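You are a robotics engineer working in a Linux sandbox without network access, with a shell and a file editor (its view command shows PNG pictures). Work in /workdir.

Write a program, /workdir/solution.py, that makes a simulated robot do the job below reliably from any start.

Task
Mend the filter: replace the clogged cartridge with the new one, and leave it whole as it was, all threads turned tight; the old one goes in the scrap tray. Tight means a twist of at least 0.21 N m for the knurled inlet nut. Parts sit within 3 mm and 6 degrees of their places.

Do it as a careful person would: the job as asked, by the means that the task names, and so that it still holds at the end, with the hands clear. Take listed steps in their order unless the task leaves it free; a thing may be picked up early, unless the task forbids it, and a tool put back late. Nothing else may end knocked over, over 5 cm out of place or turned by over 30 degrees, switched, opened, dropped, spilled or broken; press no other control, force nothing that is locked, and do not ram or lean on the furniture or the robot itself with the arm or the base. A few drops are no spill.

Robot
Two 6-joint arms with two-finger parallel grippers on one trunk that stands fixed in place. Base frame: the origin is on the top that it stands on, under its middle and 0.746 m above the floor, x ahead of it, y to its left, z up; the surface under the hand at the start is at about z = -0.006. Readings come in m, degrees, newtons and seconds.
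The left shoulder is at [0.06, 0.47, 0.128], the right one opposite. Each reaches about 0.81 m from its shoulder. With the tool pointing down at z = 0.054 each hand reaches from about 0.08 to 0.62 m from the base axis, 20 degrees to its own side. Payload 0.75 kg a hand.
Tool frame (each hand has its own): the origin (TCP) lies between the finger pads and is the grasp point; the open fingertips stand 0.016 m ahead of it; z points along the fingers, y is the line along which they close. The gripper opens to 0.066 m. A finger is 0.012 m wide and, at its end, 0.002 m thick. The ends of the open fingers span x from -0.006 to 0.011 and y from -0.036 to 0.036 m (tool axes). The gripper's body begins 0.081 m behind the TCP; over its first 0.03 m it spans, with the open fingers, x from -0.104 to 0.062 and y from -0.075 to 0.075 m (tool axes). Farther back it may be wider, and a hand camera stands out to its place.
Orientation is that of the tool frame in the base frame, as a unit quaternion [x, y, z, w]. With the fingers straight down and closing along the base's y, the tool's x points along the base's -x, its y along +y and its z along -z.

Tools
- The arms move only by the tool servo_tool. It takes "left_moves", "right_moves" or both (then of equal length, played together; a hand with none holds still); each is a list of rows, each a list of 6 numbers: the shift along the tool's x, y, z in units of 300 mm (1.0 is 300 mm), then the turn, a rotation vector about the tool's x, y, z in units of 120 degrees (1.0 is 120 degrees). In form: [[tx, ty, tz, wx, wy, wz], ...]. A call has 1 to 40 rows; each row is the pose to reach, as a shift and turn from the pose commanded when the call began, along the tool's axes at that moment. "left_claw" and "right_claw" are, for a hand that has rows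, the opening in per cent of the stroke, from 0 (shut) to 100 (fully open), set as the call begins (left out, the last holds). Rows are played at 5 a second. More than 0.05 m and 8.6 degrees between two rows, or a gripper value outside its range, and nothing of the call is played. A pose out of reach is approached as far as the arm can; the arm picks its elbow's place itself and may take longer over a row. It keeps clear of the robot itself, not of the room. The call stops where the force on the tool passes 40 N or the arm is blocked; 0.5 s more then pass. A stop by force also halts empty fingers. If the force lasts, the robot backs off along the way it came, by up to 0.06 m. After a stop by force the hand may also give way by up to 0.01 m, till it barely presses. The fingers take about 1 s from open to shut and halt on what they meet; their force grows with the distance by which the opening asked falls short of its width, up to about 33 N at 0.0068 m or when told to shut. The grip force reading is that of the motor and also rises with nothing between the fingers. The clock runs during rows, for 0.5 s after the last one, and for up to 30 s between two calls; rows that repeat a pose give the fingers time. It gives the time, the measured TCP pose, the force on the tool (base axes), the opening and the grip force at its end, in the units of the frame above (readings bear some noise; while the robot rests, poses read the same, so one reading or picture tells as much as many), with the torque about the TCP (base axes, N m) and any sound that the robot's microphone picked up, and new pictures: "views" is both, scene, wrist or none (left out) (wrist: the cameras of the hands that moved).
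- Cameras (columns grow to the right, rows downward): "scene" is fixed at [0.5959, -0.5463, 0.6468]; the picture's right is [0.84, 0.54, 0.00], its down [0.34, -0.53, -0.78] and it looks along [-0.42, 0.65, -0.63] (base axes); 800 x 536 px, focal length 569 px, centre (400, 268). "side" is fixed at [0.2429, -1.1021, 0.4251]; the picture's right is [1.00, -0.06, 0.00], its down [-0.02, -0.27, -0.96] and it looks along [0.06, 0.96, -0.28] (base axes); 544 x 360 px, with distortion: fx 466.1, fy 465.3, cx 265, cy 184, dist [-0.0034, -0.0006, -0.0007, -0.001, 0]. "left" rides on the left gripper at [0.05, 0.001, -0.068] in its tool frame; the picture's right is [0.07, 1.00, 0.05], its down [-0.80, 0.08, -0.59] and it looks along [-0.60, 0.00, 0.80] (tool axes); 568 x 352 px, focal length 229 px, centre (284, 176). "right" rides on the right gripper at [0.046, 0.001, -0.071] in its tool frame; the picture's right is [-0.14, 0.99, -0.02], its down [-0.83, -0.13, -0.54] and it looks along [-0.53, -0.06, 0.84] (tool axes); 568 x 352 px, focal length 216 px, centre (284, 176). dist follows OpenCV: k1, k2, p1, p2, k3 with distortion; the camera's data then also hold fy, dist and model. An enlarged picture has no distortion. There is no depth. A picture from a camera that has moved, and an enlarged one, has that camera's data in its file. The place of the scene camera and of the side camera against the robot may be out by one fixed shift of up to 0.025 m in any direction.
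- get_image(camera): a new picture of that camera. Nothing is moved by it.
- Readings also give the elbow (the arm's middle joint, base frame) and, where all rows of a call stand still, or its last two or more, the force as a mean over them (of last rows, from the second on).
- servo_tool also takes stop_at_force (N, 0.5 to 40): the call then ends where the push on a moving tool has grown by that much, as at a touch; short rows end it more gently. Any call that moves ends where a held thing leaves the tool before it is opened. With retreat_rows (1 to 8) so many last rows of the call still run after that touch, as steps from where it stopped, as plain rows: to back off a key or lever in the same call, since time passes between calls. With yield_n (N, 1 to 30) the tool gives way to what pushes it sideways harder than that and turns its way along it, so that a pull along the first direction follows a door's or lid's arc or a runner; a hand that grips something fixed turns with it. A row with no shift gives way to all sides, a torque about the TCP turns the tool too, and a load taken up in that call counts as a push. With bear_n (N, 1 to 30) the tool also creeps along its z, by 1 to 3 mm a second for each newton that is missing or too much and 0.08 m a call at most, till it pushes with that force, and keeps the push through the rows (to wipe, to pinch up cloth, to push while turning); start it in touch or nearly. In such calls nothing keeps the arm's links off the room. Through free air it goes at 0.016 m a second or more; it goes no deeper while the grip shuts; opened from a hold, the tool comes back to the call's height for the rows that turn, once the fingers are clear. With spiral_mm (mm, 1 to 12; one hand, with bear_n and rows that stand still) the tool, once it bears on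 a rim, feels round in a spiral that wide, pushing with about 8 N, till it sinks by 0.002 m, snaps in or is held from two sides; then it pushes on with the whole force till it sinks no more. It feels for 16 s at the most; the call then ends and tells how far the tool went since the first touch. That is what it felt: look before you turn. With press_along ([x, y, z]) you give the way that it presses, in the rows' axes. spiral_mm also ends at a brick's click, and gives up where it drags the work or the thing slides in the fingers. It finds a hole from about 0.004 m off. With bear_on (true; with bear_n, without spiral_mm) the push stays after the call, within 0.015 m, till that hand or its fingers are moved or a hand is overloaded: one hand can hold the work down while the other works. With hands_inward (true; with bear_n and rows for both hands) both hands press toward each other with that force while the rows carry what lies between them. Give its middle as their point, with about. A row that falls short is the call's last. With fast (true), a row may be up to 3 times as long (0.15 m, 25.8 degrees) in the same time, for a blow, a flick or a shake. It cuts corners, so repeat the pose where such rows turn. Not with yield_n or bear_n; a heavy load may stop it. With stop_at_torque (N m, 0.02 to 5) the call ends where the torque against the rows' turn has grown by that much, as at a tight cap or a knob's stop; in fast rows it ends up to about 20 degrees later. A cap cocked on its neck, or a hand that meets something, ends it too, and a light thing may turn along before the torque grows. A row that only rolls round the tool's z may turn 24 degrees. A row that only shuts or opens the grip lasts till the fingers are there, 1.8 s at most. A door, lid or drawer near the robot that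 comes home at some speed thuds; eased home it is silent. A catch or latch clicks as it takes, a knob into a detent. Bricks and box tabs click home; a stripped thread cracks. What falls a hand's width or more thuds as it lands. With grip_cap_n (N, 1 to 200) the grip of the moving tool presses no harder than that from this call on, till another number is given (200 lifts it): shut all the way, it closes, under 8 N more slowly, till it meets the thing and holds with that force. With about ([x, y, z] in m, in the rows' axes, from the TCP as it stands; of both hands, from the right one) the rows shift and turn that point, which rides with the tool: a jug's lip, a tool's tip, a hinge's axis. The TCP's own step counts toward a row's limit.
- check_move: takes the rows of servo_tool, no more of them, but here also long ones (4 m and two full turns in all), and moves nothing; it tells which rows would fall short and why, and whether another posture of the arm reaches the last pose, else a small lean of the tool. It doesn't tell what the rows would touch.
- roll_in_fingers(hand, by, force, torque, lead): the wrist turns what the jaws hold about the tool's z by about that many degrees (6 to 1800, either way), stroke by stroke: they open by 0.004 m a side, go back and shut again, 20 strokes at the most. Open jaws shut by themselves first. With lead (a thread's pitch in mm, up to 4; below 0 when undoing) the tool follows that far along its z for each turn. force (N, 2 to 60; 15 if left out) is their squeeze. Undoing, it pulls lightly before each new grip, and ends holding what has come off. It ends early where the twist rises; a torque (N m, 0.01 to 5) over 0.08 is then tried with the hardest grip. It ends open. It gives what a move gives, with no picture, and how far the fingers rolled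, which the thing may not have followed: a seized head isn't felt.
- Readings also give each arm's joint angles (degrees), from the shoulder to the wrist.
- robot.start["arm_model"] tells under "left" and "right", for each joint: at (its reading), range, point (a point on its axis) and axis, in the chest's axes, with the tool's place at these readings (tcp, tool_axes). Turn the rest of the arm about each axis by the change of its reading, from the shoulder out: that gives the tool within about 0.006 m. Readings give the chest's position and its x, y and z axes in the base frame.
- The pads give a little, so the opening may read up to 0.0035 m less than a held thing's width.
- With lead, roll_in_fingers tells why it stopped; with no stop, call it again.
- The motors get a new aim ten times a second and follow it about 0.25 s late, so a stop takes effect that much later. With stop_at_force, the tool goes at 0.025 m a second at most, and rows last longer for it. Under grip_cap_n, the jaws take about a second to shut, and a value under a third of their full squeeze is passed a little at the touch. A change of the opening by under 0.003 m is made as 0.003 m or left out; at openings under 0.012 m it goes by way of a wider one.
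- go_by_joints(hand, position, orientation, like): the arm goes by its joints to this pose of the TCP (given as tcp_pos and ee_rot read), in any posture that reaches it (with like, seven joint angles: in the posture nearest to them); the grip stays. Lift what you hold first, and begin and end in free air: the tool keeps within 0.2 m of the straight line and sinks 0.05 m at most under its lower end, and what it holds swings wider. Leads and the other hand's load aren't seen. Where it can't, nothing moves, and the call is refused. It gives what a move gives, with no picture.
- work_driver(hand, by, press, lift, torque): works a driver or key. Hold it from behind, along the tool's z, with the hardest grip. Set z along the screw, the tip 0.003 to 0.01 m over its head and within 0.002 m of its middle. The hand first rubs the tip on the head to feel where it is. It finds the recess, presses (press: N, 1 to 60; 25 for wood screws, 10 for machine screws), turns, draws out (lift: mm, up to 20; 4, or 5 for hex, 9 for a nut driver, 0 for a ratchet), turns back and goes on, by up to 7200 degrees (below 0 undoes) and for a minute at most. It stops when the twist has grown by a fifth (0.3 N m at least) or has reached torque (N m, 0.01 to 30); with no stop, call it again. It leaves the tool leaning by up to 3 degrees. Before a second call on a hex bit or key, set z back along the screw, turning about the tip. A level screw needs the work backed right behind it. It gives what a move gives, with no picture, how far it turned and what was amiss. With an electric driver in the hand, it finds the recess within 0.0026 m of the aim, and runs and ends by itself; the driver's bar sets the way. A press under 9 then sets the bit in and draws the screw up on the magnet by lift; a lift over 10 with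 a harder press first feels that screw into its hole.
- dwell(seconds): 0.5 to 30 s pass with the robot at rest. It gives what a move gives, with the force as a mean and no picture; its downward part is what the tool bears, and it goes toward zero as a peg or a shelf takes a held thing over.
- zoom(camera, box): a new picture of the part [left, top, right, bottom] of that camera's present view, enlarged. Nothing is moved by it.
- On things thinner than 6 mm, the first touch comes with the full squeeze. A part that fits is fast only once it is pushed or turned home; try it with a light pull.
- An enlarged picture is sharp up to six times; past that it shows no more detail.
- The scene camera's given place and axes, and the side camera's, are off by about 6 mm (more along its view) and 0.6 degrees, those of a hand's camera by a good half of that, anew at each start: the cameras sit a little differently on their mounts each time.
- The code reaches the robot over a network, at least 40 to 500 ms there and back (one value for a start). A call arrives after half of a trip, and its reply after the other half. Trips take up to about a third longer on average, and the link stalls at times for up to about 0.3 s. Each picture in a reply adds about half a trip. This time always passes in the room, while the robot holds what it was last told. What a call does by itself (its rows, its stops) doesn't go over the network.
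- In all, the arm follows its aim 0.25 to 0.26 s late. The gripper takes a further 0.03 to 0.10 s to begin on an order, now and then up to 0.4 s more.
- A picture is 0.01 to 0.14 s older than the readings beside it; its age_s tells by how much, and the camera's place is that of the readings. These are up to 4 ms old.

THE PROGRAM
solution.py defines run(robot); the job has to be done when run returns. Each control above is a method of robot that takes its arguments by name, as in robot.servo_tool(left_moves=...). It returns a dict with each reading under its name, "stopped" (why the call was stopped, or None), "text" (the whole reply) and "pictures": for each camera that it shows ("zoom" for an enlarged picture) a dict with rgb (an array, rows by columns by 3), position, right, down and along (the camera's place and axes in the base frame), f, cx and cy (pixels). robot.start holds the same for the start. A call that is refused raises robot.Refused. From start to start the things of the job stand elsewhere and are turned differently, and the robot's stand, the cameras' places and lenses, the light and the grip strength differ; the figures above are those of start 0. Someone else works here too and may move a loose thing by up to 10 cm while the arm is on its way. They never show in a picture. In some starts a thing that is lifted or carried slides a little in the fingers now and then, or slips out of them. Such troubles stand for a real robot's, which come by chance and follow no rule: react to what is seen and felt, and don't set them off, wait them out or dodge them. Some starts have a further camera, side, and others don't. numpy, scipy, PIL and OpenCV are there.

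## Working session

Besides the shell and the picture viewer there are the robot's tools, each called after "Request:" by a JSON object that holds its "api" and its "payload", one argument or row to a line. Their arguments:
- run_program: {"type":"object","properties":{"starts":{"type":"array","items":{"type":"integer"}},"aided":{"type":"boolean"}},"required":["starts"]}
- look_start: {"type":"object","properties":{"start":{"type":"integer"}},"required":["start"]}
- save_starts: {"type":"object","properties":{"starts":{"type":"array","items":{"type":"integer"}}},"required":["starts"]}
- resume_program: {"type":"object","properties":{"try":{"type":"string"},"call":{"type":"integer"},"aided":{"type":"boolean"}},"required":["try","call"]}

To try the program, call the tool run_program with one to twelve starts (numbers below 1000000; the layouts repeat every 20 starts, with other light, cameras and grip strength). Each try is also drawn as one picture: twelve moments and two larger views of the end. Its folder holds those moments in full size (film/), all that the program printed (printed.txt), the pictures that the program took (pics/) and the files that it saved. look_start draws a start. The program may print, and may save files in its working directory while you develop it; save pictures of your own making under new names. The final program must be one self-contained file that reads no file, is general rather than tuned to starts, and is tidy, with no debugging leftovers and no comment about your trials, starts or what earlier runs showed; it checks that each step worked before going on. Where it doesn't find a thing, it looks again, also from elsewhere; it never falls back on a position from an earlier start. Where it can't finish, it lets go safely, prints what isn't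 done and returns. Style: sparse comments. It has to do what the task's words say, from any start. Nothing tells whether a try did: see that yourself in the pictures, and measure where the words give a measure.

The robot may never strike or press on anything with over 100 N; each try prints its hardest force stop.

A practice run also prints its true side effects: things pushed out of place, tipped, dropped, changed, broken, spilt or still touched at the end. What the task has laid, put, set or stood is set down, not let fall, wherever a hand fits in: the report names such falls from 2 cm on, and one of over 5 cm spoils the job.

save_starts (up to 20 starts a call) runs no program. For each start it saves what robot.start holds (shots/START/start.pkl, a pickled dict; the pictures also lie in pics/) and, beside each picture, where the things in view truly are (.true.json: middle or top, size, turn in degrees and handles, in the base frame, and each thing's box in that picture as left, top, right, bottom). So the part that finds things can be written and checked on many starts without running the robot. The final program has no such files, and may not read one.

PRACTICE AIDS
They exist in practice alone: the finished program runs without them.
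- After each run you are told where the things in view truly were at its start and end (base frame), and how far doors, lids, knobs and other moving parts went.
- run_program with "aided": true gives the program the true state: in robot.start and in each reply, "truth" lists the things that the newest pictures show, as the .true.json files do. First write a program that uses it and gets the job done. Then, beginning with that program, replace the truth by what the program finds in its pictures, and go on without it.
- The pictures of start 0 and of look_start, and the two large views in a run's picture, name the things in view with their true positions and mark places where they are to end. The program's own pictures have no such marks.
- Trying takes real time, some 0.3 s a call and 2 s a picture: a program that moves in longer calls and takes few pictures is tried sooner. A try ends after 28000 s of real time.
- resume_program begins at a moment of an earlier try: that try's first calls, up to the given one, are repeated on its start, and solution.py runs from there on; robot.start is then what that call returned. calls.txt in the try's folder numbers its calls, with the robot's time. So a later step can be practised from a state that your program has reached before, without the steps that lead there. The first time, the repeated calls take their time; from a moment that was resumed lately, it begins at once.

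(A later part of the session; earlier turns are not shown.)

Request:
{"api": "run_program", "payload": {
  "starts": [0]
}}

```text
start 0: the program ran to its end; ended at 49 s after 40 calls; force stops 0; side effects: none; picture: runs/004_start0/film.png
truly, at the start (base frame, m): new cartridge middle [0.271, 0.016, 0.005], turned 84.0 degrees; filter shell middle [0.294, 0.15, 0.073], turned -82.0 degrees; knurled inlet nut middle [0.294, 0.15, 0.126], turned 91.0 degrees; scrap top [0.4, -0.15, -0.003], turned -86.0 degrees; leaflet middle [0.517, 0.198, 0.135], turned -71.0 degrees; scrap tray middle [0.4, -0.15, 0.004], turned -86.0 degrees
truly, at the end (base frame, m): new cartridge middle [0.271, 0.016, 0.005], turned 84.0 degrees; filter shell middle [0.294, 0.15, 0.073], turned -82.0 degrees; knurled inlet nut middle [0.294, 0.15, 0.126], turned 91.0 degrees; scrap top [0.4, -0.15, -0.003], turned -86.0 degrees; leaflet middle [0.517, 0.198, 0.135], turned -71.0 degrees; scrap tray middle [0.4, -0.15, 0.004], turned -86.0 degrees
0.08  0.   -0.36  0.17 -0.14  0.01]
-0.3 34.2 [ 51.6  -10.72 122.36   2.    76.17  51.52] [-0.22 -0.65 -0.75  0.03 -0.38 -0.2 ] [-0.1   0.66  1.01 -0.01  0.3   0.03]
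-0.3 35.1 [ 51.15 -10.69 122.01   1.87  75.87  51.11] [-0.07 -0.98 -0.7  -0.14 -0.37 -0.09] [0.19 1.02 0.88 0.25 0.   0.02]
-0.3 35.9 [ 50.89 -11.12 121.81   1.54  75.39  50.84] [-0.12 -0.85 -0.8  -0.11 -0.19 -0.12] [-0.07  0.9   0.46 -0.02 -0.2   0.02]
-0.3 36.7 [ 50.59 -11.28 121.53   1.35  75.12  50.6 ] [-0.12 -0.99 -0.82 -0.22 -0.22 -0.18] [ 0.05  1.03  0.76  0.15 -0.19  0.07]
-0.3 37.5 [ 50.41 -11.56 121.13   1.16  74.93  50.48] [-0.24 -1.01 -0.72 -0.33 -0.33 -0.36] [ 0.11  0.77  0.92  0.13  0.14 -0.  ]
-0.3 38.4 [ 50.1  -11.94 120.95   0.8   74.63  50.17] [-0.23 -0.93 -0.84 -0.27 -0.33 -0.34] [ 0.2   0.72  0.42  0.2  -0.07  0.02]
-0.3 39.2 [ 49.9  -11.98 120.43   0.28  74.33  50.01] [-0.33 -1.19 -0.62 -0.05 -0.34 -0.48] [ 0.18  0.9   0.66  0.17 -0.14  0.01]
0.15 40.0 [ 49.8  -12.18 120.44   0.34  74.28  49.89] [-0.08 -0.84 -0.48  0.04 -0.13 -0.22] [-0.06  0.3  -0.27 -0.09 -0.46  0.03]
0.15 40.9 [ 49.78 -12.24 120.49   0.41  74.19  49.84] [ 0.1  -0.63 -0.38  0.12  0.1  -0.02] [-0.1   0.32 -0.14 -0.14 -0.37 -0.01]
0.15 41.7 [ 49.97 -12.28 120.55   0.42  74.17  50.03] [ 0.05 -0.43 -0.29  0.26  0.27 -0.06] [-0.24 -0.2  -0.93 -0.24 -0.56 -0.03]
0.15 42.5 [ 49.98 -12.27 120.55   0.79  74.45  50.05] [ 0.19 -0.3  -0.14  0.04  0.14  0.07] [ 0.09 -0.41 -0.7   0.03 -0.36 -0.02]
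0.15 43.3 [ 50.22 -12.24 120.8    0.83  74.5   50.28] [ 0.1  -0.17 -0.24  0.15  0.24 -0.  ] [-0.11 -0.26 -0.46 -0.12 -0.2  -0.02]
0.15 44.1 [ 50.23 -12.18 120.89   1.19  74.48  50.3 ] [ 0.24 -0.08 -0.18 -0.06  0.41  0.13] [ 0.14 -0.55 -0.42  0.04  0.05  0.01]
0.15 44.9 [ 50.7  -12.16 121.05   1.17  74.71  50.77] [-0.08  0.05 -0.19  0.11  0.34 -0.2 ] [-0.07 -0.64 -0.9  -0.07 -0.28  0.01]
0.15 45.7 [ 50.73 -11.8  121.07   1.17  75.06  50.91] [ 0.05 -0.17 -0.06  0.26  0.14 -0.19] [ 0.09 -0.28 -0.47  0.09 -0.26 -0.  ]
0.15 46.5 [ 50.62 -11.67 121.26   1.55  75.19  50.69] [ 0.3  -0.15 -0.1   0.03  0.15  0.18] [-0.12 -0.43 -0.42 -0.14 -0.11  0.01]
0.15 47.4 [ 51.03 -11.64 121.8    1.47  75.11  51.12] [ 0.04 -0.03 -0.49  0.26  0.39 -0.1 ] [ 0.03 -0.52 -0.68 -0.03 -0.12 -0.03]
0.15 48.2 [ 51.06 -11.48 121.85   1.85  75.18  51.25] [ 0.17 -0.04 -0.39  0.03  0.46 -0.08] [ 0.   -0.37 -0.33 -0.01  0.03  0.  ]
0.15 49.0 [ 51.2  -11.29 121.89   1.92  75.44  51.38] [ 0.18 -0.07 -0.28  0.1   0.35 -0.06] [-0.07 -0.31 -0.58 -0.06 -0.24 -0.02]
```

```bash
cd /workdir && cat runs/004*/printed.txt | grep -v "^right\|^chest" | cut -c1-200 | head -32
```

```text
j 1.5 [ 49.45 -14.54 102.33   0.03  93.3   49.18] [-0.07 -0.98 -0.01  0.   -0.07  0.15] [ 0.14  0.17 -1.22  0.06 -0.73  0.04]
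clock: 1.5
left_tcp_pos: [0.2409, 0.2584, 0.2452]
left_ee_rot: [0.002, 1.0, 0.007, -0.006]
left_contact_force: [2.4, -3.8, 1.8]
left_ft_torque: [0.16, 0.05, 0.04]
left_gripper_width: 0.0661
left_grip_force: 0.1
left_joint angles: [49.4, -14.5, 0.0, 102.3, 0.1, 93.3, 49.2]
left_elbow: [0.0492, 0.483, 0.4329]
dwell 4.1 [ 49.45 -14.57 102.42   0.03  93.24  49.18] [-0.08 -0.96 -0.09  0.   -0.01  0.15] [ 0.07 -0.01 -1.29  0.   -0.62  0.02]
dwell 6.7 [ 49.45 -14.57 102.42   0.03  93.24  49.18] [-0.08 -0.96 -0.09  0.   -0.01  0.15] [ 0.17 -0.07 -1.76  0.08 -0.89  0.01]
dwell 9.3 [ 49.45 -14.57 102.42   0.03  93.24  49.18] [-0.08 -0.96 -0.09  0.   -0.01  0.15] [ 0.09  0.2  -1.4   0.05 -0.86  0.  ]
0.23 10.2 [ 49.23 -14.71 106.33   0.11  89.54  48.96] [ 0.14 -0.9  -0.11 -0.08 -0.13  0.37] [ 0.02  0.01 -1.59 -0.02 -0.89  0.03]
0.21 11.0 [ 49.24 -14.76 109.82   0.09  85.78  48.96] [ 0.14 -0.68  0.07 -0.06 -0.2   0.37] [ 0.16 -0.09 -1.2   0.03 -0.57 -0.02]
0.19 11.8 [ 49.31 -14.84 113.34   0.06  82.03  49.02] [ 0.07 -0.18  0.01 -0.04 -0.32  0.3 ] [ 0.02 -0.15 -0.67 -0.05 -0.18  0.  ]
0.17 12.6 [ 49.28 -14.38 116.63   0.13  78.02  48.86] [ 0.1   0.05 -0.04 -0.1  -0.24  0.46] [ 0.03 -0.24 -0.42 -0.05  0.05 -0.02]
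0.15 13.4 [ 49.41 -13.41 119.79   0.04  73.82  49.01] [-0.04  0.04 -0.18 -0.01 -0.02  0.31] [ 0.1  -0.6  -0.45  0.01  0.25  0.01]
0.13 14.2 [ 49.33 -12.08 122.55   0.13  69.81  48.9 ] [ 0.04 -0.04 -0.12 -0.1  -0.07  0.42] [ 0.16 -0.61 -0.66  0.05  0.08 -0.03]
0.11 15.1 [ 49.34 -10.61 125.13   0.14  65.75  48.89] [ 0.04  0.03 -0.12 -0.11 -0.15  0.43] [ 0.06 -0.45 -0.75 -0.01 -0.08  0.  ]
0.09 15.9 [ 49.26  -8.55 127.18   0.14  61.64  48.8 ] [ 0.12 -0.19  0.2  -0.11 -0.25  0.51] [ 0.01 -0.5  -0.52 -0.05  0.08 -0.01]
0.07 16.7 [ 49.21  -6.45 129.19   0.15  57.53  48.74] [ 0.16 -0.13  0.32 -0.12 -0.43  0.57] [ 0.3  -0.25 -0.44  0.11 -0.02 -0.02]
0.05 17.5 [ 49.25  -4.26 131.43   0.16  53.11  48.76] [ 0.13  0.15 -0.03 -0.12 -0.36  0.54] [ 0.02 -0.48 -0.68 -0.1  -0.06 -0.06]
dwell 23.1 [ 49.25  -4.23 131.44   0.16  53.06  48.76] [ 0.13  0.12 -0.04 -0.12 -0.31  0.54] [ 0.17 -0.72 -0.48  0.02  0.21 -0.04]
dwell 28.7 [ 49.25  -4.23 131.44   0.16  53.06  48.76] [ 0.13  0.12 -0.04 -0.12 -0.31  0.54] [-0.04 -0.34 -0.02 -0.15  0.31 -0.08]
up 30.1 [ 49.13 -12.73 120.78   0.14  73.44  48.82] [ 0.24 -0.64 -1.17 -0.11  0.36  0.5 ] [-0.11  0.64  0.18 -0.09 -0.45 -0.02]
2 30.9 [ 51.13 -11.65 121.84   1.76  75.45  50.9 ] [ 0.25  0.28 -0.23  0.27  0.34  0.42] [ 0.12 -0.83 -0.76  0.06 -0.05 -0.  ]
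0.3 31.7 [ 51.38 -11.05 122.01   2.3   75.93  51.56] [ 0.29 -0.02 -0.1   0.03  0.16  0.06] [-0.1  -0.44 -0.99 -0.15 -0.46 -0.04]
0.3 32.5 [ 51.52 -10.7  122.35   2.6   76.2   51.6 ] [ 0.45 -0.07 -0.14  0.03  0.2   0.32] [-0.11 -0.46 -0.53 -0.12 -0.17 -0.01]
-0.3 33.4 [ 51.51 -10.71 122.38   2.35  76.11  51.77] [ 0.17 -0.36 -0.47 -0.02 -0.02 -0.15] [ 0.08  0.   -0.36  0.17 -0.14  0.01]
-0.3 34.2 [ 51.6  -10.72 122.36   2.    76.17  51.52] [-0.22 -0.65 -0.75  0.03 -0.38 -0.2 ] [-0.1   0.66  1.01 -0.01  0.3   0.03]
-0.3 35.1 [ 51.15 -10.69 122.01   1.87  75.87  51.11] [-0.07 -0.98 -0.7  -0.14 -0.37 -0.09] [0.19 1.02 0.88 0.25 0.   0.02]
```

```bash
cd /workdir && cat > dev/lib1.py <<'EOF'
import numpy as np, pickle, time, cv2
from scipy.spatial.transform import Rotation as Ro
from scipy.optimize import least_squares
np.set_printoptions(precision=4,suppress=True,linewidth=200)
DOWN=np.diag([-1.,1,-1]); Z=np.array([0,0,1.])
def down(yaw=0,tx=0,ty=0):
    return Ro.from_rotvec(np.radians([tx,ty,0])).as_matrix()@Ro.from_euler('z',yaw,degrees=True).as_matrix()@DOWN
LOG=[]
def save(): pickle.dump(LOG,open('log.pkl','wb'))
J6=[0,1,3,4,5,6]
class Kin:
    def __init__(s,m):
        s.q0=np.radians(np.array(m['at'])[J6]);s.P=np.array(m['point'])[J6]+[0,0,.128];s.A=np.array(m['axis'])[J6];s.A/=np.linalg.norm(s.A,axis=1)[:,None]
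        s.p=np.array(m['tcp'])+[0,0,.128];s.R=Ro.from_matrix(np.array(m['tool_axes']).T).as_matrix()
    def fk(s,q):
        R=np.eye(3);t=np.zeros(3);Ps=[];As=[]
        rs=Ro.from_rotvec((q-s.q0)[:,None]*s.A).as_matrix()
        for j in range(6):
            Ps.append(R@s.P[j]+t);As.append(R@s.A[j])
            t=t+R@(s.P[j]-rs[j]@s.P[j]);R=R@rs[j]
        p=R@s.p+t;As=np.array(As)
        return p,R@s.R,np.c_[np.cross(As,p-np.array(Ps)),As].T
    def ik(s,p,R,q):
        q=q.copy()
        for i in range(30):
            a,B,J=s.fk(q);e=np.r_[p-a,Ro.from_matrix(R@B.T).as_rotvec()]
            if np.abs(e).max()<1e-7: break
            d=np.linalg.solve(J.T@J+1e-8*np.eye(6),J.T@e);q+=d*min(1,.4/np.abs(d).max())
        return q
BIAS=np.radians([0,-.6,-.48,0,0,0]);BAND=np.radians([.17,.5,.3,.15,.28,.2])
AM={'left': {'at': [50.54, 10.72, 0.01, 64.82, 0.09, 105.31, 50.35], 'point': [[0.06, 0.47, -0.048], [0.06, 0.47, 0.0], [0.06, 0.47, 0.0], [0.1326, 0.3817, 0.2837], [0.2557, 0.2322, 0.3337], [0.3173, 0.1575, 0.3587], [0.3162, 0.1586, 0.2539]], 'axis': [[0.0, 0.0, -1.0], [0.7721, 0.6356, 0.0], [0.0, 0.0, 0.0], [0.7721, 0.6356, 0.0], [-0.6154, 0.7476, -0.2498], [0.7723, 0.6352, -0.0016], [0.0106, -0.0103, 0.9999]], 'tcp': [0.3152, 0.1595, 0.1589], 'tool_axes': [[-0.9999, 0.0029, 0.0098], [0.003, 0.9999, 0.0103], [-0.0098, 0.0103, -0.9999]]}}
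def camR(c): return Ro.from_matrix(np.stack([c['right'],c['down'],c['along']],1)).as_matrix()
class Arm:
    def __init__(s,robot,side):
        s.r=robot; s.side=side; s.last=robot.start; s.K=Kin(robot.start.get('arm_model',AM)[side]); s.dq=np.zeros(6); s.dir=np.zeros(6)
        s.sync()
    def sync(s):
        s.qd=s.q(); s.cp,s.cR,_=s.K.fk(s.qd+BIAS+BAND*s.dir); s.p,s.R=s.true()
    def get(s,k): return s.last[f'{s.side}_{k}']
    def meas(s): return np.array(s.get('tcp_pos')),Ro.from_quat(s.get('ee_rot')).as_matrix()
    def q(s): return s.K.ik(*s.meas(),np.radians(np.array(s.get('joint angles'))[J6]))
    def true(s): return s.K.fk(s.q()+s.dq)[:2]
    def log(s,tag,r):
        LOG.append(dict(tag=tag,side=s.side,cp=s.cp.copy(),cR=s.cR.copy(),r=r,q=s.q(),dq=s.dq))
    def move(s,p=None,R=None,step=.03,ang=7,claw=None,hold=0,tag='',**kw):
        p=s.p if p is None else np.array(p,float); R=s.R if R is None else R
        w=Ro.from_matrix(s.R.T@R).as_rotvec()
        n=int(max(1,np.ceil(np.linalg.norm(p-s.p)/step),np.ceil(np.degrees(np.linalg.norm(w))/ang)))
        rows=[]
        for k in range(1,n+1):
            q=s.K.ik(s.p+(p-s.p)*k/n,s.R@Ro.from_rotvec(w*k/n).as_matrix(),s.qd+s.dq)-s.dq
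            s.dir=np.clip(s.dir+(q-s.qd)/np.radians(.3),-1,1); s.qd=q
            cp,cR,_=s.K.fk(q+BIAS+BAND*s.dir)
            rows.append(list(np.r_[s.cR.T@(cp-s.cp)/.3,Ro.from_matrix(s.cR.T@cR).as_rotvec(degrees=True)/120]))
        rows+=[rows[-1]]*hold
        a={f'{s.side}_moves':[[float(x) for x in r] for r in rows]}
        if claw is not None: a[f'{s.side}_claw']=claw
        s.last=s.r.servo_tool(**a,**kw); s.p=p; s.R=R; s.cp=cp; s.cR=cR
        s.log(tag,s.last)
        if s.last['stopped'] or 'out of reach' in s.last['text']:
            print('!!',s.last['stopped'],[l for l in s.last['text'].split('\n') if 'reach' in l]); s.sync()
        return s.last
    def settle(s,p,R=None,tol=.001,n=4):
        p=np.array(p); s.move(p,R)
        for i in range(n):
            e=p-s.true()[0]
            if np.linalg.norm(e)<tol: break
            s.move(s.p+.7*e)
    def show(s,t='',names=()):
        p,R=s.true()
        print(t,f"t={s.last['clock']:.1f}",'p',p,'err',((p-s.p)*1e3).round(1),'tilt',np.degrees(R[:2,2]).round(1),'F',s.get('contact_force'),'T',s.get('ft_torque'),'w',s.get('gripper_width'),s.get('grip_force'),s.last['stopped'] or '',
              [(x['centre'],x['yaw'],x['tilt']) for x in s.last.get('truth',[]) if any(k in x['name'] for k in names)],s.extra())
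    def extra(s):
        return [l for l in s.last['text'].split('\n') if not l.startswith(('left_','right_','clock','chest','left joints','right joints'))]
    def pic(s,tag='',box=None,cam=None):
        cam=cam or s.side
        r=s.r.get_image(camera=cam) if box is None else s.r.zoom(camera=cam,box=[int(b) for b in box])
        s.log(tag,r); return r['pictures'][cam if box is None else 'zoom']
def proj(c,p):
    d=np.array(p)-c['position']; z=d@c['along']
    return np.array([c['cx']+c['f']*(d@c['right'])/z,c['cy']+c['f']*(d@c['down'])/z])
def truth(r,name): return [x for x in r['truth'] if name in x['name']][0]
EOF
cat > dev/x3.py <<'EOF'
def run(robot):
    a=Arm(robot,'left');n=np.array(truth(robot.start,'nut')['centre'])+[0,0,.013]
    for w,tx,ty,d in [(0,0,0,.14),(-50,0,0,.14),(-100,0,0,.12),(-50,20,0,.08),(-50,0,20,.08),(-50,-20,0,.08),(-50,0,-20,.08),(0,0,0,.04),(-100,0,0,.04),(-50,0,0,.04)]:
        R=down(w,tx,ty);a.move(n-R[:,2]*d,R,hold=1);a.show()
        c=a.pic('cal');u=proj(c,n)
        a.pic('calz',[u[0]-81,u[1]-50,u[0]+81,u[1]+50])
    save()
EOF
cat dev/lib1.py dev/x3.py > solution.py
cat > dev/mont.py <<'EOF'
import sys,glob
from PIL import Image,ImageDraw
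def mont(ims,cols,w,out='pics/a.png',labels=None):
    ims=[i if isinstance(i,Image.Image) else Image.fromarray(i) for i in ims]
    ims=[i.convert('RGB').resize((w,int(w*i.size[1]/i.size[0])),Image.LANCZOS) for i in ims]
    h=max(i.size[1] for i in ims)
    W=Image.new('RGB',(w*cols,h*((len(ims)+cols-1)//cols)))
    for j,i in enumerate(ims):
        if labels: ImageDraw.Draw(i).text((3,3),str(labels[j]),fill=(0,255,255))
        W.paste(i,(w*(j%cols),h*(j//cols)))
    W.save(out)
if __name__=='__main__':
    fs=[f for p in sys.argv[3:] for f in sorted(glob.glob(p))]
    mont([Image.open(f) for f in fs],int(sys.argv[1]),int(sys.argv[2]),labels=[f.split('/')[-1] for f in fs])
EOF
```

```text
(no output)
```

Request:
{"api": "run_program", "payload": {
  "starts": [0],
  "aided": true
}}

```text
start 0: the program ran to its end; ended at 26 s after 30 calls; force stops 0; side effects: none; picture: runs/005_start0/film.png
truly, at the start (base frame, m): new cartridge middle [0.271, 0.016, 0.005], turned 84.0 degrees; filter shell middle [0.294, 0.15, 0.073], turned -82.0 degrees; knurled inlet nut middle [0.294, 0.15, 0.126], turned 91.0 degrees; scrap top [0.4, -0.15, -0.003], turned -86.0 degrees; leaflet middle [0.517, 0.198, 0.135], turned -71.0 degrees; scrap tray middle [0.4, -0.15, 0.004], turned -86.0 degrees
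truly, at the end (base frame, m): new cartridge middle [0.271, 0.016, 0.005], turned 84.0 degrees; filter shell middle [0.294, 0.15, 0.073], turned -82.0 degrees; knurled inlet nut middle [0.294, 0.15, 0.126], turned 91.0 degrees; scrap top [0.4, -0.15, -0.003], turned -86.0 degrees; leaflet middle [0.517, 0.198, 0.135], turned -71.0 degrees; scrap tray middle [0.4, -0.15, 0.004], turned -86.0 degrees
 t=1.0 p [0.2939 0.1483 0.2763] err [-0.1 -1.7 -2.7] tilt [0.  0.2] F [4.2, -6.4, 3.0] T [0.1, 0.13, 0.01] w 0.0661 0.1  [] []
 t=3.7 p [0.2944 0.1491 0.2763] err [ 0.4 -0.9 -2.7] tilt [-0.   0.3] F [3.4, -3.3, 0.7] T [-0.1, -0.17, 0.05] w 0.0661 0.1  [] []
 t=6.5 p [0.2941 0.1483 0.2564] err [ 0.1 -1.7 -2.6] tilt [0.1 0.1] F [1.4, -2.4, -0.3] T [-0.1, -0.13, 0.01] w 0.0661 0.0  [] []
 t=9.2 p [0.2936 0.1234 0.213 ] err [-0.4  0.8 -1.2] tilt [-0.2 19.9] F [-3.8, 7.2, -3.1] T [-0.15, 0.01, -0.05] w 0.0661 0.1  [] []
 t=11.3 p [0.3229 0.15   0.2106] err [ 1.5  0.  -3.6] tilt [-19.6   0.3] F [5.6, -5.5, 1.9] T [0.12, 0.04, -0.01] w 0.0661 0.1  [] []
 t=13.5 p [0.2944 0.1781 0.2147] err [0.4 0.7 0.5] tilt [ -0.1 -19.5] F [5.0, -4.3, 2.3] T [0.07, 0.12, -0.03] w 0.0661 0.1  [] []
 t=15.7 p [0.2651 0.1499 0.2128] err [-1.5 -0.1 -1.4] tilt [19.6  0.1] F [-1.2, 5.6, -1.7] T [-0.15, 0.03, -0.07] w 0.0661 0.1  [] []
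 t=18.4 p [0.2943 0.1502 0.1778] err [ 0.3  0.2 -1.2] tilt [-0.2  0.5] F [-4.1, 4.4, -1.5] T [-0.09, -0.11, -0.02] w 0.0661 0.0  [] []
 t=22.6 p [0.2942 0.1501 0.1778] err [ 0.2  0.1 -1.2] tilt [-0.3  0.4] F [-0.9, 1.6, -0.3] T [0.03, -0.01, 0.02] w 0.0661 0.0  [] []
 t=25.3 p [0.2942 0.1501 0.1778] err [ 0.2  0.1 -1.2] tilt [-0.2  0.4] F [-1.0, 1.1, -0.3] T [-0.02, 0.04, -0.01] w 0.0661 0.1  [] []
```

```bash
cd /workdir && python3 dev/mont.py 4 400 'runs/005*/pics/*zoom.png' 'runs/005*/pics/029*.png'
```

```text
(no output)
```

View /workdir/pics/a.png

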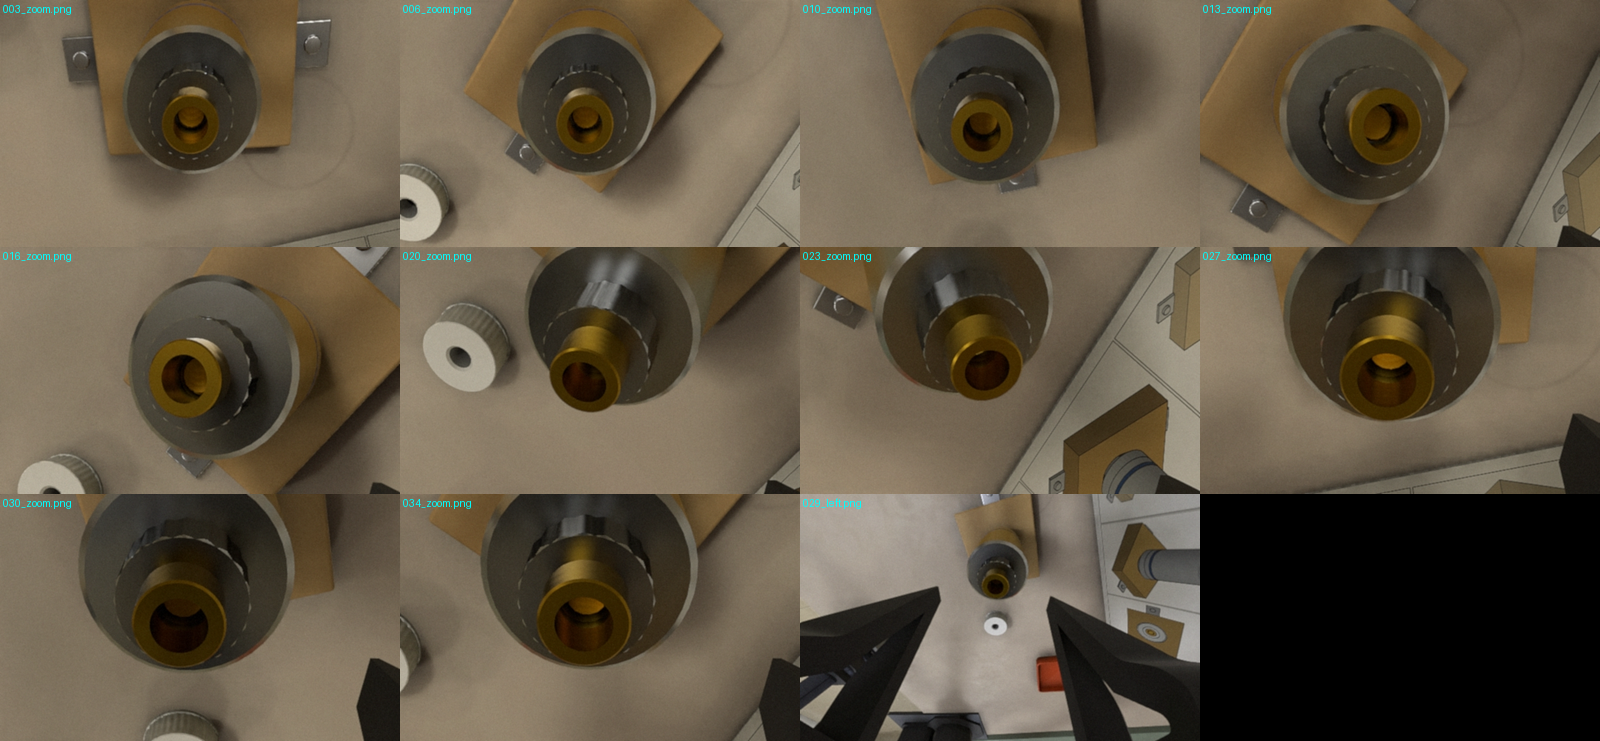

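```bash
cd /workdir && cat > dev/vis1.py <<'EOF'
class View:
    def __init__(s,c,pos=None,R=None):
        s.rgb=np.asarray(c['rgb']);s.f=c['f'];s.c=np.array([c['cx'],c['cy']])-.5
        s.pos=np.array(c['position']) if pos is None else pos; s.R=camR(c) if R is None else R; s._e={}
    def px(s,P):
        Y=(np.asarray(P)-s.pos)@s.R
        return s.f*Y[...,:2]/np.maximum(Y[...,2:],1e-3)+s.c
    def ray(s,u):
        u=np.asarray(u,float);d=np.concatenate([(u-s.c)/s.f,np.ones(u.shape[:-1]+(1,))],-1)@s.R.T
        return d/np.linalg.norm(d,axis=-1,keepdims=True)
    def hit(s,u,z):
        d=s.ray(u);return s.pos+d*((z-s.pos[2])/d[...,2:])
    def edges(s,sig,knee):
        k=(round(sig,1),knee)
        if k not in s._e:
            I=np.log(s.rgb.astype(np.float32)+12);m=I.mean(2,keepdims=True);I=cv2.GaussianBlur(m+2*(I-m),(0,0),sig)
            gx=cv2.Sobel(I,cv2.CV_32F,1,0)*sig*.31;gy=cv2.Sobel(I,cv2.CV_32F,0,1)*sig*.31
            a=(gx*gx).mean(2);b=(gx*gy).mean(2);c=(gy*gy).mean(2);g=np.sqrt(a+c)+1e-6
            w=1/(g*(g+knee))
            s._e[k]=np.dstack([(a-c)*w,2*b*w]).astype(np.float32)
        return s._e[k]
def sample(img,u):
    sh=u.shape[:-1];u=u.reshape(-1,sh[-1],2).astype(np.float32)
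    out=np.concatenate([cv2.remap(img,u[i:i+30000],None,cv2.INTER_LINEAR) for i in range(0,len(u),30000)])
    return out.reshape(sh+img.shape[2:])
def outline(rings,toward,n=48):
    a0=np.arctan2(toward[1],toward[0]);P=[];T=[]
    for r,z,arc in rings:
        lo,hi={'all':(0,360),'far':(90,270),'near':(-90,90)}.get(arc,arc)
        m=int(n*(hi-lo)/360);a=a0+np.radians(lo+(hi-lo)*(np.arange(m)+.5)/m)
        P.append(np.c_[r*np.cos(a),r*np.sin(a),np.full(m,z)]);T.append(np.c_[-np.sin(a),np.cos(a),np.zeros(m)])
    return np.concatenate(P),np.concatenate(T)
def score(v,E,C,P,T):
    X=C[:,None]+P;u=v.px(X);t=v.px(X+T*1e-4)-u;t/=np.linalg.norm(t,axis=-1,keepdims=True)+1e-12
    e=sample(E,u)
    return (e[...,0]*(t[...,1]**2-t[...,0]**2)-2*e[...,1]*t[...,0]*t[...,1]).mean(1)
def fit(v,c,rings,span,scales=(.85,1.15),step=.001):
    c=np.array(c,float);k=np.mean(scales);ks=(scales[1]-scales[0])/2;r=max(x[0] for x in rings)
    for lvl in range(4):
        ppm=v.f/((c-v.pos)@v.R[:,2])
        E=v.edges(max(1.,step*ppm*.5),.08 if lvl<2 else .3)
        g=np.arange(-span,span+1e-9,step);C=c+np.stack(np.meshgrid(g,g,[0]),-1).reshape(-1,3)
        P,T=outline(rings,v.pos-c,32 if lvl==0 else 96)
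        kk=k+np.linspace(-ks,ks,2*int(np.ceil(ks*r/step*1.4))+1)
        S=np.array([score(v,E,C,P*x,T) for x in kk]);i,j=np.unravel_index(S.argmax(),S.shape)
        c=C[j];k=kk[i];span=step;ks=min(ks,step/r);step/=3
        if lvl==1: sc=S[i,j]
    return c,k,sc
def draw(v,c,k,rings,im=None,col=(0,255,0)):
    im=v.rgb.copy() if im is None else im
    for u in v.px(c+k*outline(rings,v.pos-c,48)[0]): cv2.circle(im,tuple(int(round(x*16)) for x in u),12,col,-1,cv2.LINE_AA,4)
    return im
def mount(K,r,side):
    c=r['pictures'][side];R=Ro.from_quat(r[side+'_ee_rot']).as_matrix()
    return R.T@(c['position']-np.array(r[side+'_tcp_pos'])),R.T@camR(c)
def campose(K,q,c,x):
    p,R,_=K.fk(q);p2,R2,_=K.fk(q+x[:6]);D=R2@R.T
    return p2+D@(c['position']-p)+R2@x[6:9],D@camR(c)@Ro.from_rotvec(x[9:12]).as_matrix()
EOF
cat > dev/t1.py <<'EOF'
import sys; sys.path.insert(0,'dev')
exec(open('dev/lib1.py').read());exec(open('dev/vis1.py').read())
from mont import mont
L=[l for l in pickle.load(open('runs/005_start0/log.pkl','rb')) if l['tag']=='calz']
K=Kin(pickle.load(open('shots/0/start.pkl','rb'))['arm_model']['left'])
n=np.array([.294,.15,.139]);ims=[];obs=[]
for ri in(.0056,.0058,.006,.0062,.0064,.0066):
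    print(ri,np.mean([fit(View(l['r']['pictures']['zoom']),n,[(.0095,-.0004,'far'),(ri,0,'all')],.02)[1:] for l in L],axis=0))
BR=[(.0095,-.0004,'far'),(.006,0,'all')]
for l in L:
    c=l['r']['pictures']['zoom'];v=View(c);p,k,s=fit(v,n,BR,.02);print(p,k,s);ims.append(draw(v,p,k,BR));obs.append((l['q'],c,v.px(p),k/np.linalg.norm(p-v.pos)))
sig=np.r_[.01,.02,.02,.06,.06,.06,[.003]*3,[.006]*3,[.0005]*3]
def res(x):
    o=[]
    for q,c,u,_ in obs:
        v=View(c,*campose(K,q,c,x));d=n+x[12:]-v.pos;o.append((v.px(n+x[12:])-u)/v.f*(d@v.R[:,2])/.0002)
    return np.r_[np.concatenate(o),x/sig]
r=least_squares(res,np.zeros(15),x_scale=sig);x=r.x;sd=np.sqrt(np.diag(np.linalg.inv(r.jac.T@r.jac)))
print(r.fun[:20]*.2);print(np.degrees(x[:6]),np.degrees(sd[:6]));print(x[6:],sd[6:]);print(list(x[:12].round(5)))
print([k*np.linalg.norm(n-campose(K,q,c,x)[0]) for q,c,u,k in obs])
mont(ims[:8],4,400)
EOF
time python3 dev/t1.py | sed 's/np.float64//g'
```

```text
0.0056 [1.0725 0.7182]
0.0058 [1.045  0.7539]
0.006 [1.017  0.7651]
0.0062 [0.997  0.7601]
0.0064 [0.9803 0.7374]
0.0066 [0.997  0.6785]
[0.2944 0.1466 0.139 ] 1.0071637426900584 0.6795411872312914
[0.2906 0.1459 0.139 ] 1.0141812865497075 0.6992933042402565
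[0.2878 0.1485 0.139 ] 1.0211988304093567 0.7840764066610363
[0.2914 0.1465 0.139 ] 1.0 0.6795618661002372
[0.2919 0.1452 0.139 ] 1.0375730994152048 0.8080962827704516
[0.2929 0.1434 0.139 ] 1.0375730994152046 0.84305334171666
[0.2906 0.1479 0.139 ] 0.9859649122807017 0.8551287509273142
[0.2963 0.1473 0.139 ] 1.0165204678362574 0.7644902327064239
[0.289  0.1485 0.139 ] 1.0235380116959065 0.8021843363579251
[0.2924 0.1462 0.139 ] 1.0258771929824562 0.735579045339616
[-0.0357  0.0709 -0.0695  0.0211  0.0008  0.1315  0.0593 -0.2633  0.0032  0.0795  0.1062 -0.2212  0.0821 -0.0144 -0.0879  0.0684  0.0427  0.0603 -0.0858  0.0558]
[ 0.5444  0.0034  0.0237 -0.9628 -0.2673  1.8299] [0.0915 0.1396 0.133  0.0892 0.1393 2.8636]
[ 0.0027  0.0034  0.001  -0.0013  0.0017  0.0002 -0.      0.0001  0.    ] [0.0012 0.0004 0.0016 0.0041 0.0039 0.0049 0.0004 0.0004 0.0005]
[(0.0095), (6e-05), (0.00041), (-0.0168), (-0.00467), (0.03194), (0.00272), (0.00341), (0.00105), (-0.00131), (0.00167), (0.0002)]
[(1.0019605282480208), (1.0089554805153027), (1.0155397287151904), (1.0055854120225134), (1.017797184080115), (1.0091335396151206), (0.9937434142297233), (1.0068192705981593), (1.0135529680660644), (1.0163004888732496)]
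real	0m7.622s
user	0m7.482s
sys	0m0.332s
```

```bash
cd /workdir && cat > dev/x4.py <<'EOF'
X=np.array([(0.0095), (6e-05), (0.00041), (-0.0168), (-0.00467), (0.03194), (0.00272), (0.00341), (0.00105), (-0.00131), (0.00167), (0.0002)])
SB=[440,170,520,290]
def run(robot):
    a=Arm(robot,'left');a.dq=X[:6];a.sync();N=('nut',)
    b=Arm(robot,'right');b.move([.25,-.3,.3])
    a.move([.294,.15,.18],down(-50));a.settle([.294,.15,.133]);a.show('at',N)
    a.pic('a');a.pic('s',SB,'scene')
    a.move(claw=0,hold=2);a.show('shut',N)
    a.pic('a');a.pic('s',SB,'scene')
    for w in range(-48,-38,2):
        a.move(R=down(w));a.show(w,N)
    for w in (-20,10,40):
        a.move(R=down(w));a.show(w,N)
    for i in range(6):
        a.last=robot.roll_in_fingers(hand='left',by=-360,lead=-2,force=25);a.show('roll',N)
        a.pic('s',SB,'scene')
        if a.get('gripper_width')<.033: break
    save()
EOF
cat dev/lib1.py dev/vis1.py dev/x4.py > solution.py
```

```text
(no output)
```

Request:
{"api": "run_program", "payload": {
  "starts": [0],
  "aided": true
}}

```text
start 0: the program ran to its end; ended at 316 s after 28 calls; force stops 0; side effects: sf nut on the floor; picture: runs/006_start0/film.png
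truly, at the start (base frame, m): new cartridge middle [0.271, 0.016, 0.005], turned 84.0 degrees; filter shell middle [0.294, 0.15, 0.073], turned -82.0 degrees; knurled inlet nut middle [0.294, 0.15, 0.126], turned 91.0 degrees; scrap top [0.4, -0.15, -0.003], turned -86.0 degrees; leaflet middle [0.517, 0.198, 0.135], turned -71.0 degrees; scrap tray middle [0.4, -0.15, 0.004], turned -86.0 degrees
truly, at the end (base frame, m): new cartridge middle [0.271, 0.016, 0.005], turned 84.0 degrees; filter shell middle [0.294, 0.15, 0.073], turned -82.0 degrees; knurled inlet nut middle [-0.317, 0.077, -0.731], turned -74.0 degrees; scrap top [0.4, -0.15, -0.003], turned -86.0 degrees; leaflet middle [0.517, 0.198, 0.135], turned -71.0 degrees; scrap tray middle [0.4, -0.15, 0.004], turned -86.0 degrees
26], 92.0, 0)] []
-46 t=9.6 p [0.2934 0.1504 0.1321] err [-0.6  0.4 -0.9] tilt [0.  0.1] F [-0.1, 3.4, 3.1] T [-0.17, 0.18, -0.04] w 0.0293 33.2  [([0.294, 0.15, 0.126], 94.0, 0)] []
-44 t=10.4 p [0.2934 0.1504 0.1321] err [-0.6  0.4 -0.9] tilt [0.1 0.2] F [0.0, 2.5, 3.6] T [-0.01, 0.12, -0.06] w 0.0293 33.3  [([0.294, 0.15, 0.126], 96.0, 0)] []
-42 t=11.2 p [0.2934 0.1504 0.132 ] err [-0.6  0.4 -1. ] tilt [0.1 0.2] F [-4.5, 4.7, 2.8] T [-0.15, 0.03, -0.05] w 0.0293 33.4  [([0.294, 0.15, 0.126], 97.0, 0)] []
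-40 t=12.0 p [0.2934 0.1503 0.1321] err [-0.6  0.3 -0.9] tilt [0.1 0.2] F [-2.1, 5.4, 3.0] T [-0.15, -0.02, -0.09] w 0.0293 32.5  [([0.294, 0.15, 0.126], 99.0, 0)] []
-20 t=13.3 p [0.2933 0.1502 0.1321] err [-0.7  0.2 -0.9] tilt [0.  0.2] F [-2.4, 3.7, 5.2] T [0.0, 0.15, -0.02] w 0.0293 33.0  [([0.294, 0.15, 0.126], 119.0, 0)] []
10 t=14.9 p [0.2932 0.1499 0.1322] err [-0.8 -0.1 -0.8] tilt [-0.   0.1] F [0.0, 0.2, 4.4] T [0.11, 0.02, -0.03] w 0.029 32.9  [([0.294, 0.15, 0.126], 148.0, 0)] []
40 t=16.5 p [0.2932 0.1497 0.1321] err [-0.8 -0.3 -0.9] tilt [ 0.2 -0. ] F [-0.3, 1.1, 4.8] T [0.09, 0.04, -0.04] w 0.029 33.0  [([0.294, 0.15, 0.126], 178.0, 0)] []
roll t=50.8 p [0.2945 0.1505 0.1341] err [0.5 0.5 1.1] tilt [-0.3  0.4] F [-0.9, 0.0, -1.9] T [-0.09, -0.04, -0.01] w 0.0452 0.1  [([0.294, 0.15, 0.128], 174.0, 0)] ['fingers rolled: -360.0', 'strokes: 3']
roll t=86.2 p [0.295  0.1508 0.1351] err [1.  0.8 2.1] tilt [-0.4  0.6] F [-0.2, 0.3, -0.2] T [-0.05, -0.12, -0.05] w 0.0452 0.0  [([0.294, 0.15, 0.13], 172.0, 0)] ['fingers rolled: -360.0', 'strokes: 3']
roll t=134.0 p [0.297  0.1519 0.1432] err [ 3.   1.9 10.2] tilt [-1.   0.9] F [-0.8, 0.9, -1.6] T [-0.07, -0.11, 0.0] w 0.0661 0.0  [([0.294, 0.15, 0.131], 170.0, 0)] ['fingers rolled: -360.0', 'strokes: 3']
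roll t=184.0 p [0.2954 0.1509 0.141 ] err [1.4 0.9 8. ] tilt [-1.4  1.2] F [0.4, -1.0, -1.0] T [-0.08, -0.08, 0.02] w 0.0661 0.1  [([0.294, 0.15, 0.133], 168.0, 0)] ['fingers rolled: -360.0', 'strokes: 3']
roll t=246.6 p [0.2968 0.1514 0.1473] err [ 2.8  1.4 14.3] tilt [-1.7  1.2] F [-0.9, 1.0, -0.6] T [-0.12, -0.11, 0.0] w 0.0661 0.1  [([0.294, 0.15, 0.134], 166.0, 0)] ['fingers rolled: -360.0', 'strokes: 3']
roll t=315.9 p [0.2943 0.1471 0.1531] err [ 0.3 -2.9 20.1] tilt [-1.3  0.9] F [1.7, -2.2, 2.3] T [0.13, 0.09, 0.01] w 0.0 25.9 the grip shut on nothing [([-0.317, 0.077, -0.731], -74.0, 90)] ['heard: thud, thud', 'fingers rolled: -313.0', 'strokes: 3', 'stopped: the grip shut on nothing']
```

```bash
cd /workdir && python3 dev/mont.py 3 520 'runs/006*/pics/0*zoom.png' 'runs/006*/pics/01*left.png'; cat runs/006*/calls.txt | tail -5
```

```text
24 184.1 s zoom
25 246.6 s roll_in_fingers
26 246.7 s zoom
27 315.9 s roll_in_fingers
28 316.0 s zoom
```

View /workdir/pics/a.png

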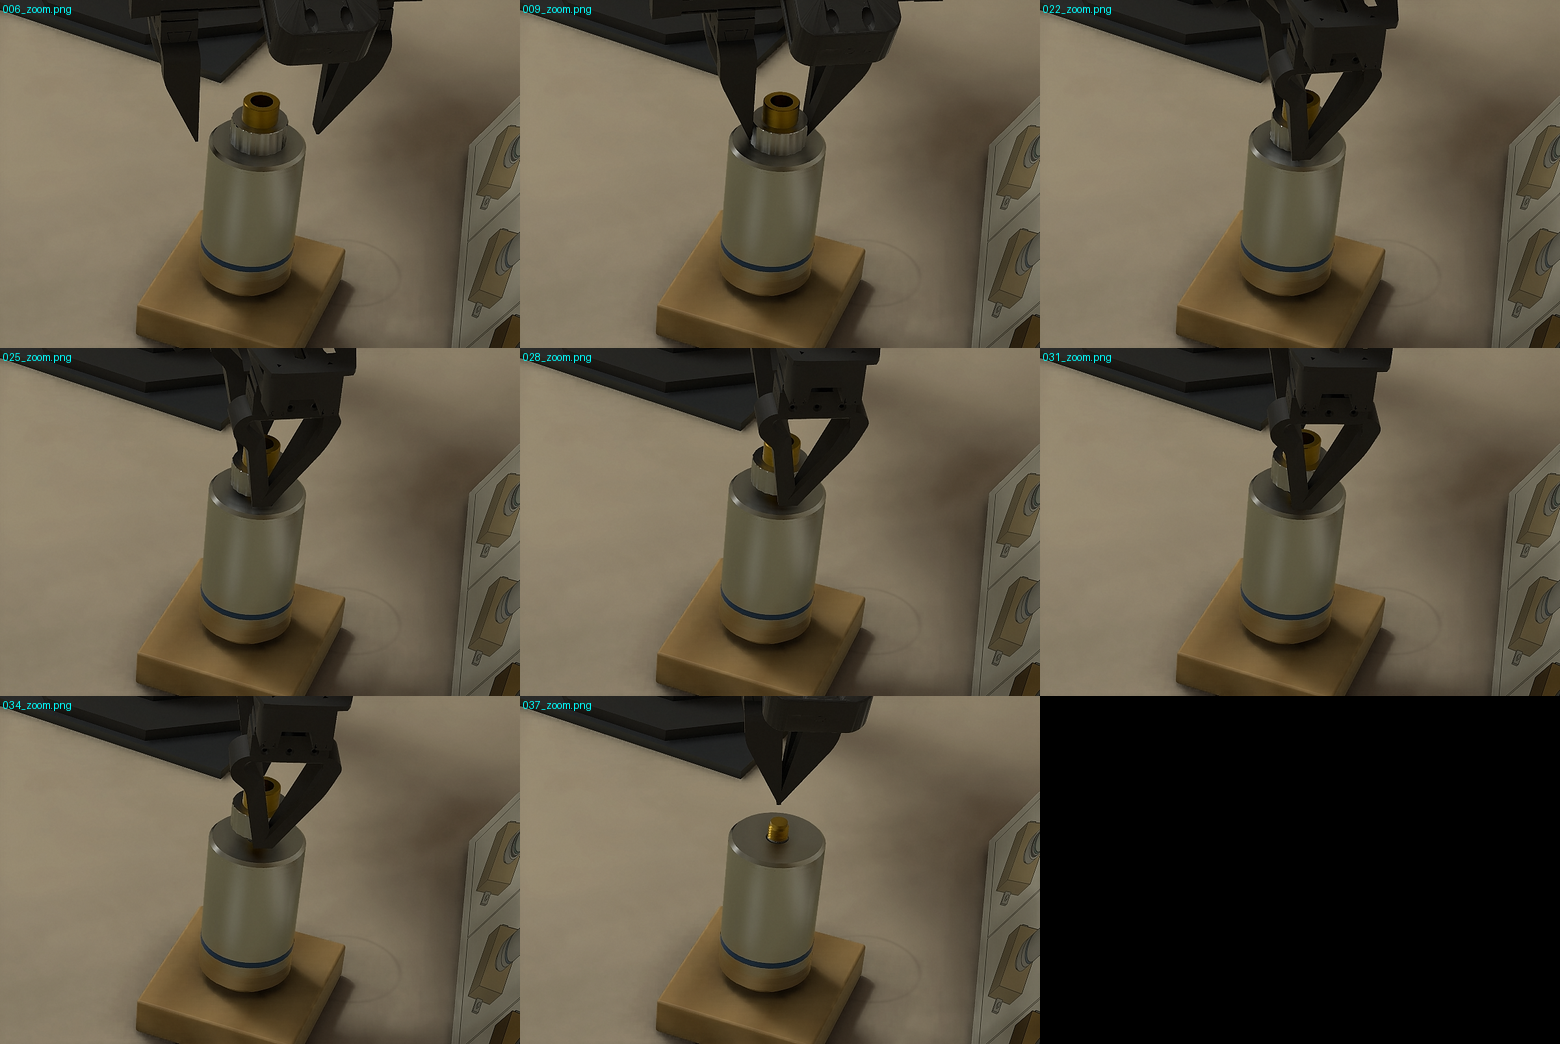

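```bash
cd /workdir && cat > dev/x5.py <<'EOF'
X=np.array([(0.0095), (6e-05), (0.00041), (-0.0168), (-0.00467), (0.03194), (0.00272), (0.00341), (0.00105), (-0.00131), (0.00167), (0.0002)])
SB=[440,170,520,290]
def run(robot):
    a=Arm(robot,'left');a.dq=X[:6];a.sync();N=('nut',)
    b=Arm(robot,'right');b.move([.25,-.3,.3])
    F=np.array([.294,.15,0])
    a.move(F+.18*Z,down(-140));z=.132;a.settle(F+z*Z);a.show('at',N)
    for i in range(14):
        a.move(claw=0,hold=1);z+=.00075
        a.move(F+z*Z,down(40));a.show('turn',N)
        if i>7:
            a.move(F+(z+.012)*Z);a.show('pull',N)
            if a.true()[0][2]>z+.007: break
            a.move(F+z*Z)
        a.move(claw=70,hold=1);a.move(R=down(-140))
    a.pic('nutheld');a.pic('s',SB,'scene')
    a.move(F+.19*Z);a.move([.2,.25,.19],down(-50));a.pic('nutheld');a.pic('nutheld',[154,90,414,250]);a.show('held',N)
    a.move([.2,.25,.03])
    for z in np.arange(.02,.005,-.003):
        a.move([.2,.25,z]);a.show('down',N)
    a.move(claw=100,hold=1);a.move([.2,.25,.08]);a.show('left',N);a.pic('nut',[154,40,414,200])
    a.move([.2,.25,.18]);a.move(F+.18*Z);a.pic('stud',[154,40,414,200])
    N=('shell',)
    a.move(F+.14*Z);a.pic('stud',[154,40,414,200]);a.move(F+.095*Z);a.move(claw=0,hold=1);a.show('shell',N);a.pic('shell')
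    for z in np.arange(.105,.24,.015):
        a.move(F+z*Z);a.show('up',N)
    a.pic('shell');a.pic('s',SB,'scene');print(LOG[-1]['r']['truth'])
    save()
EOF
cat dev/lib1.py dev/vis1.py dev/x5.py > solution.py
```

```text
(no output)
```

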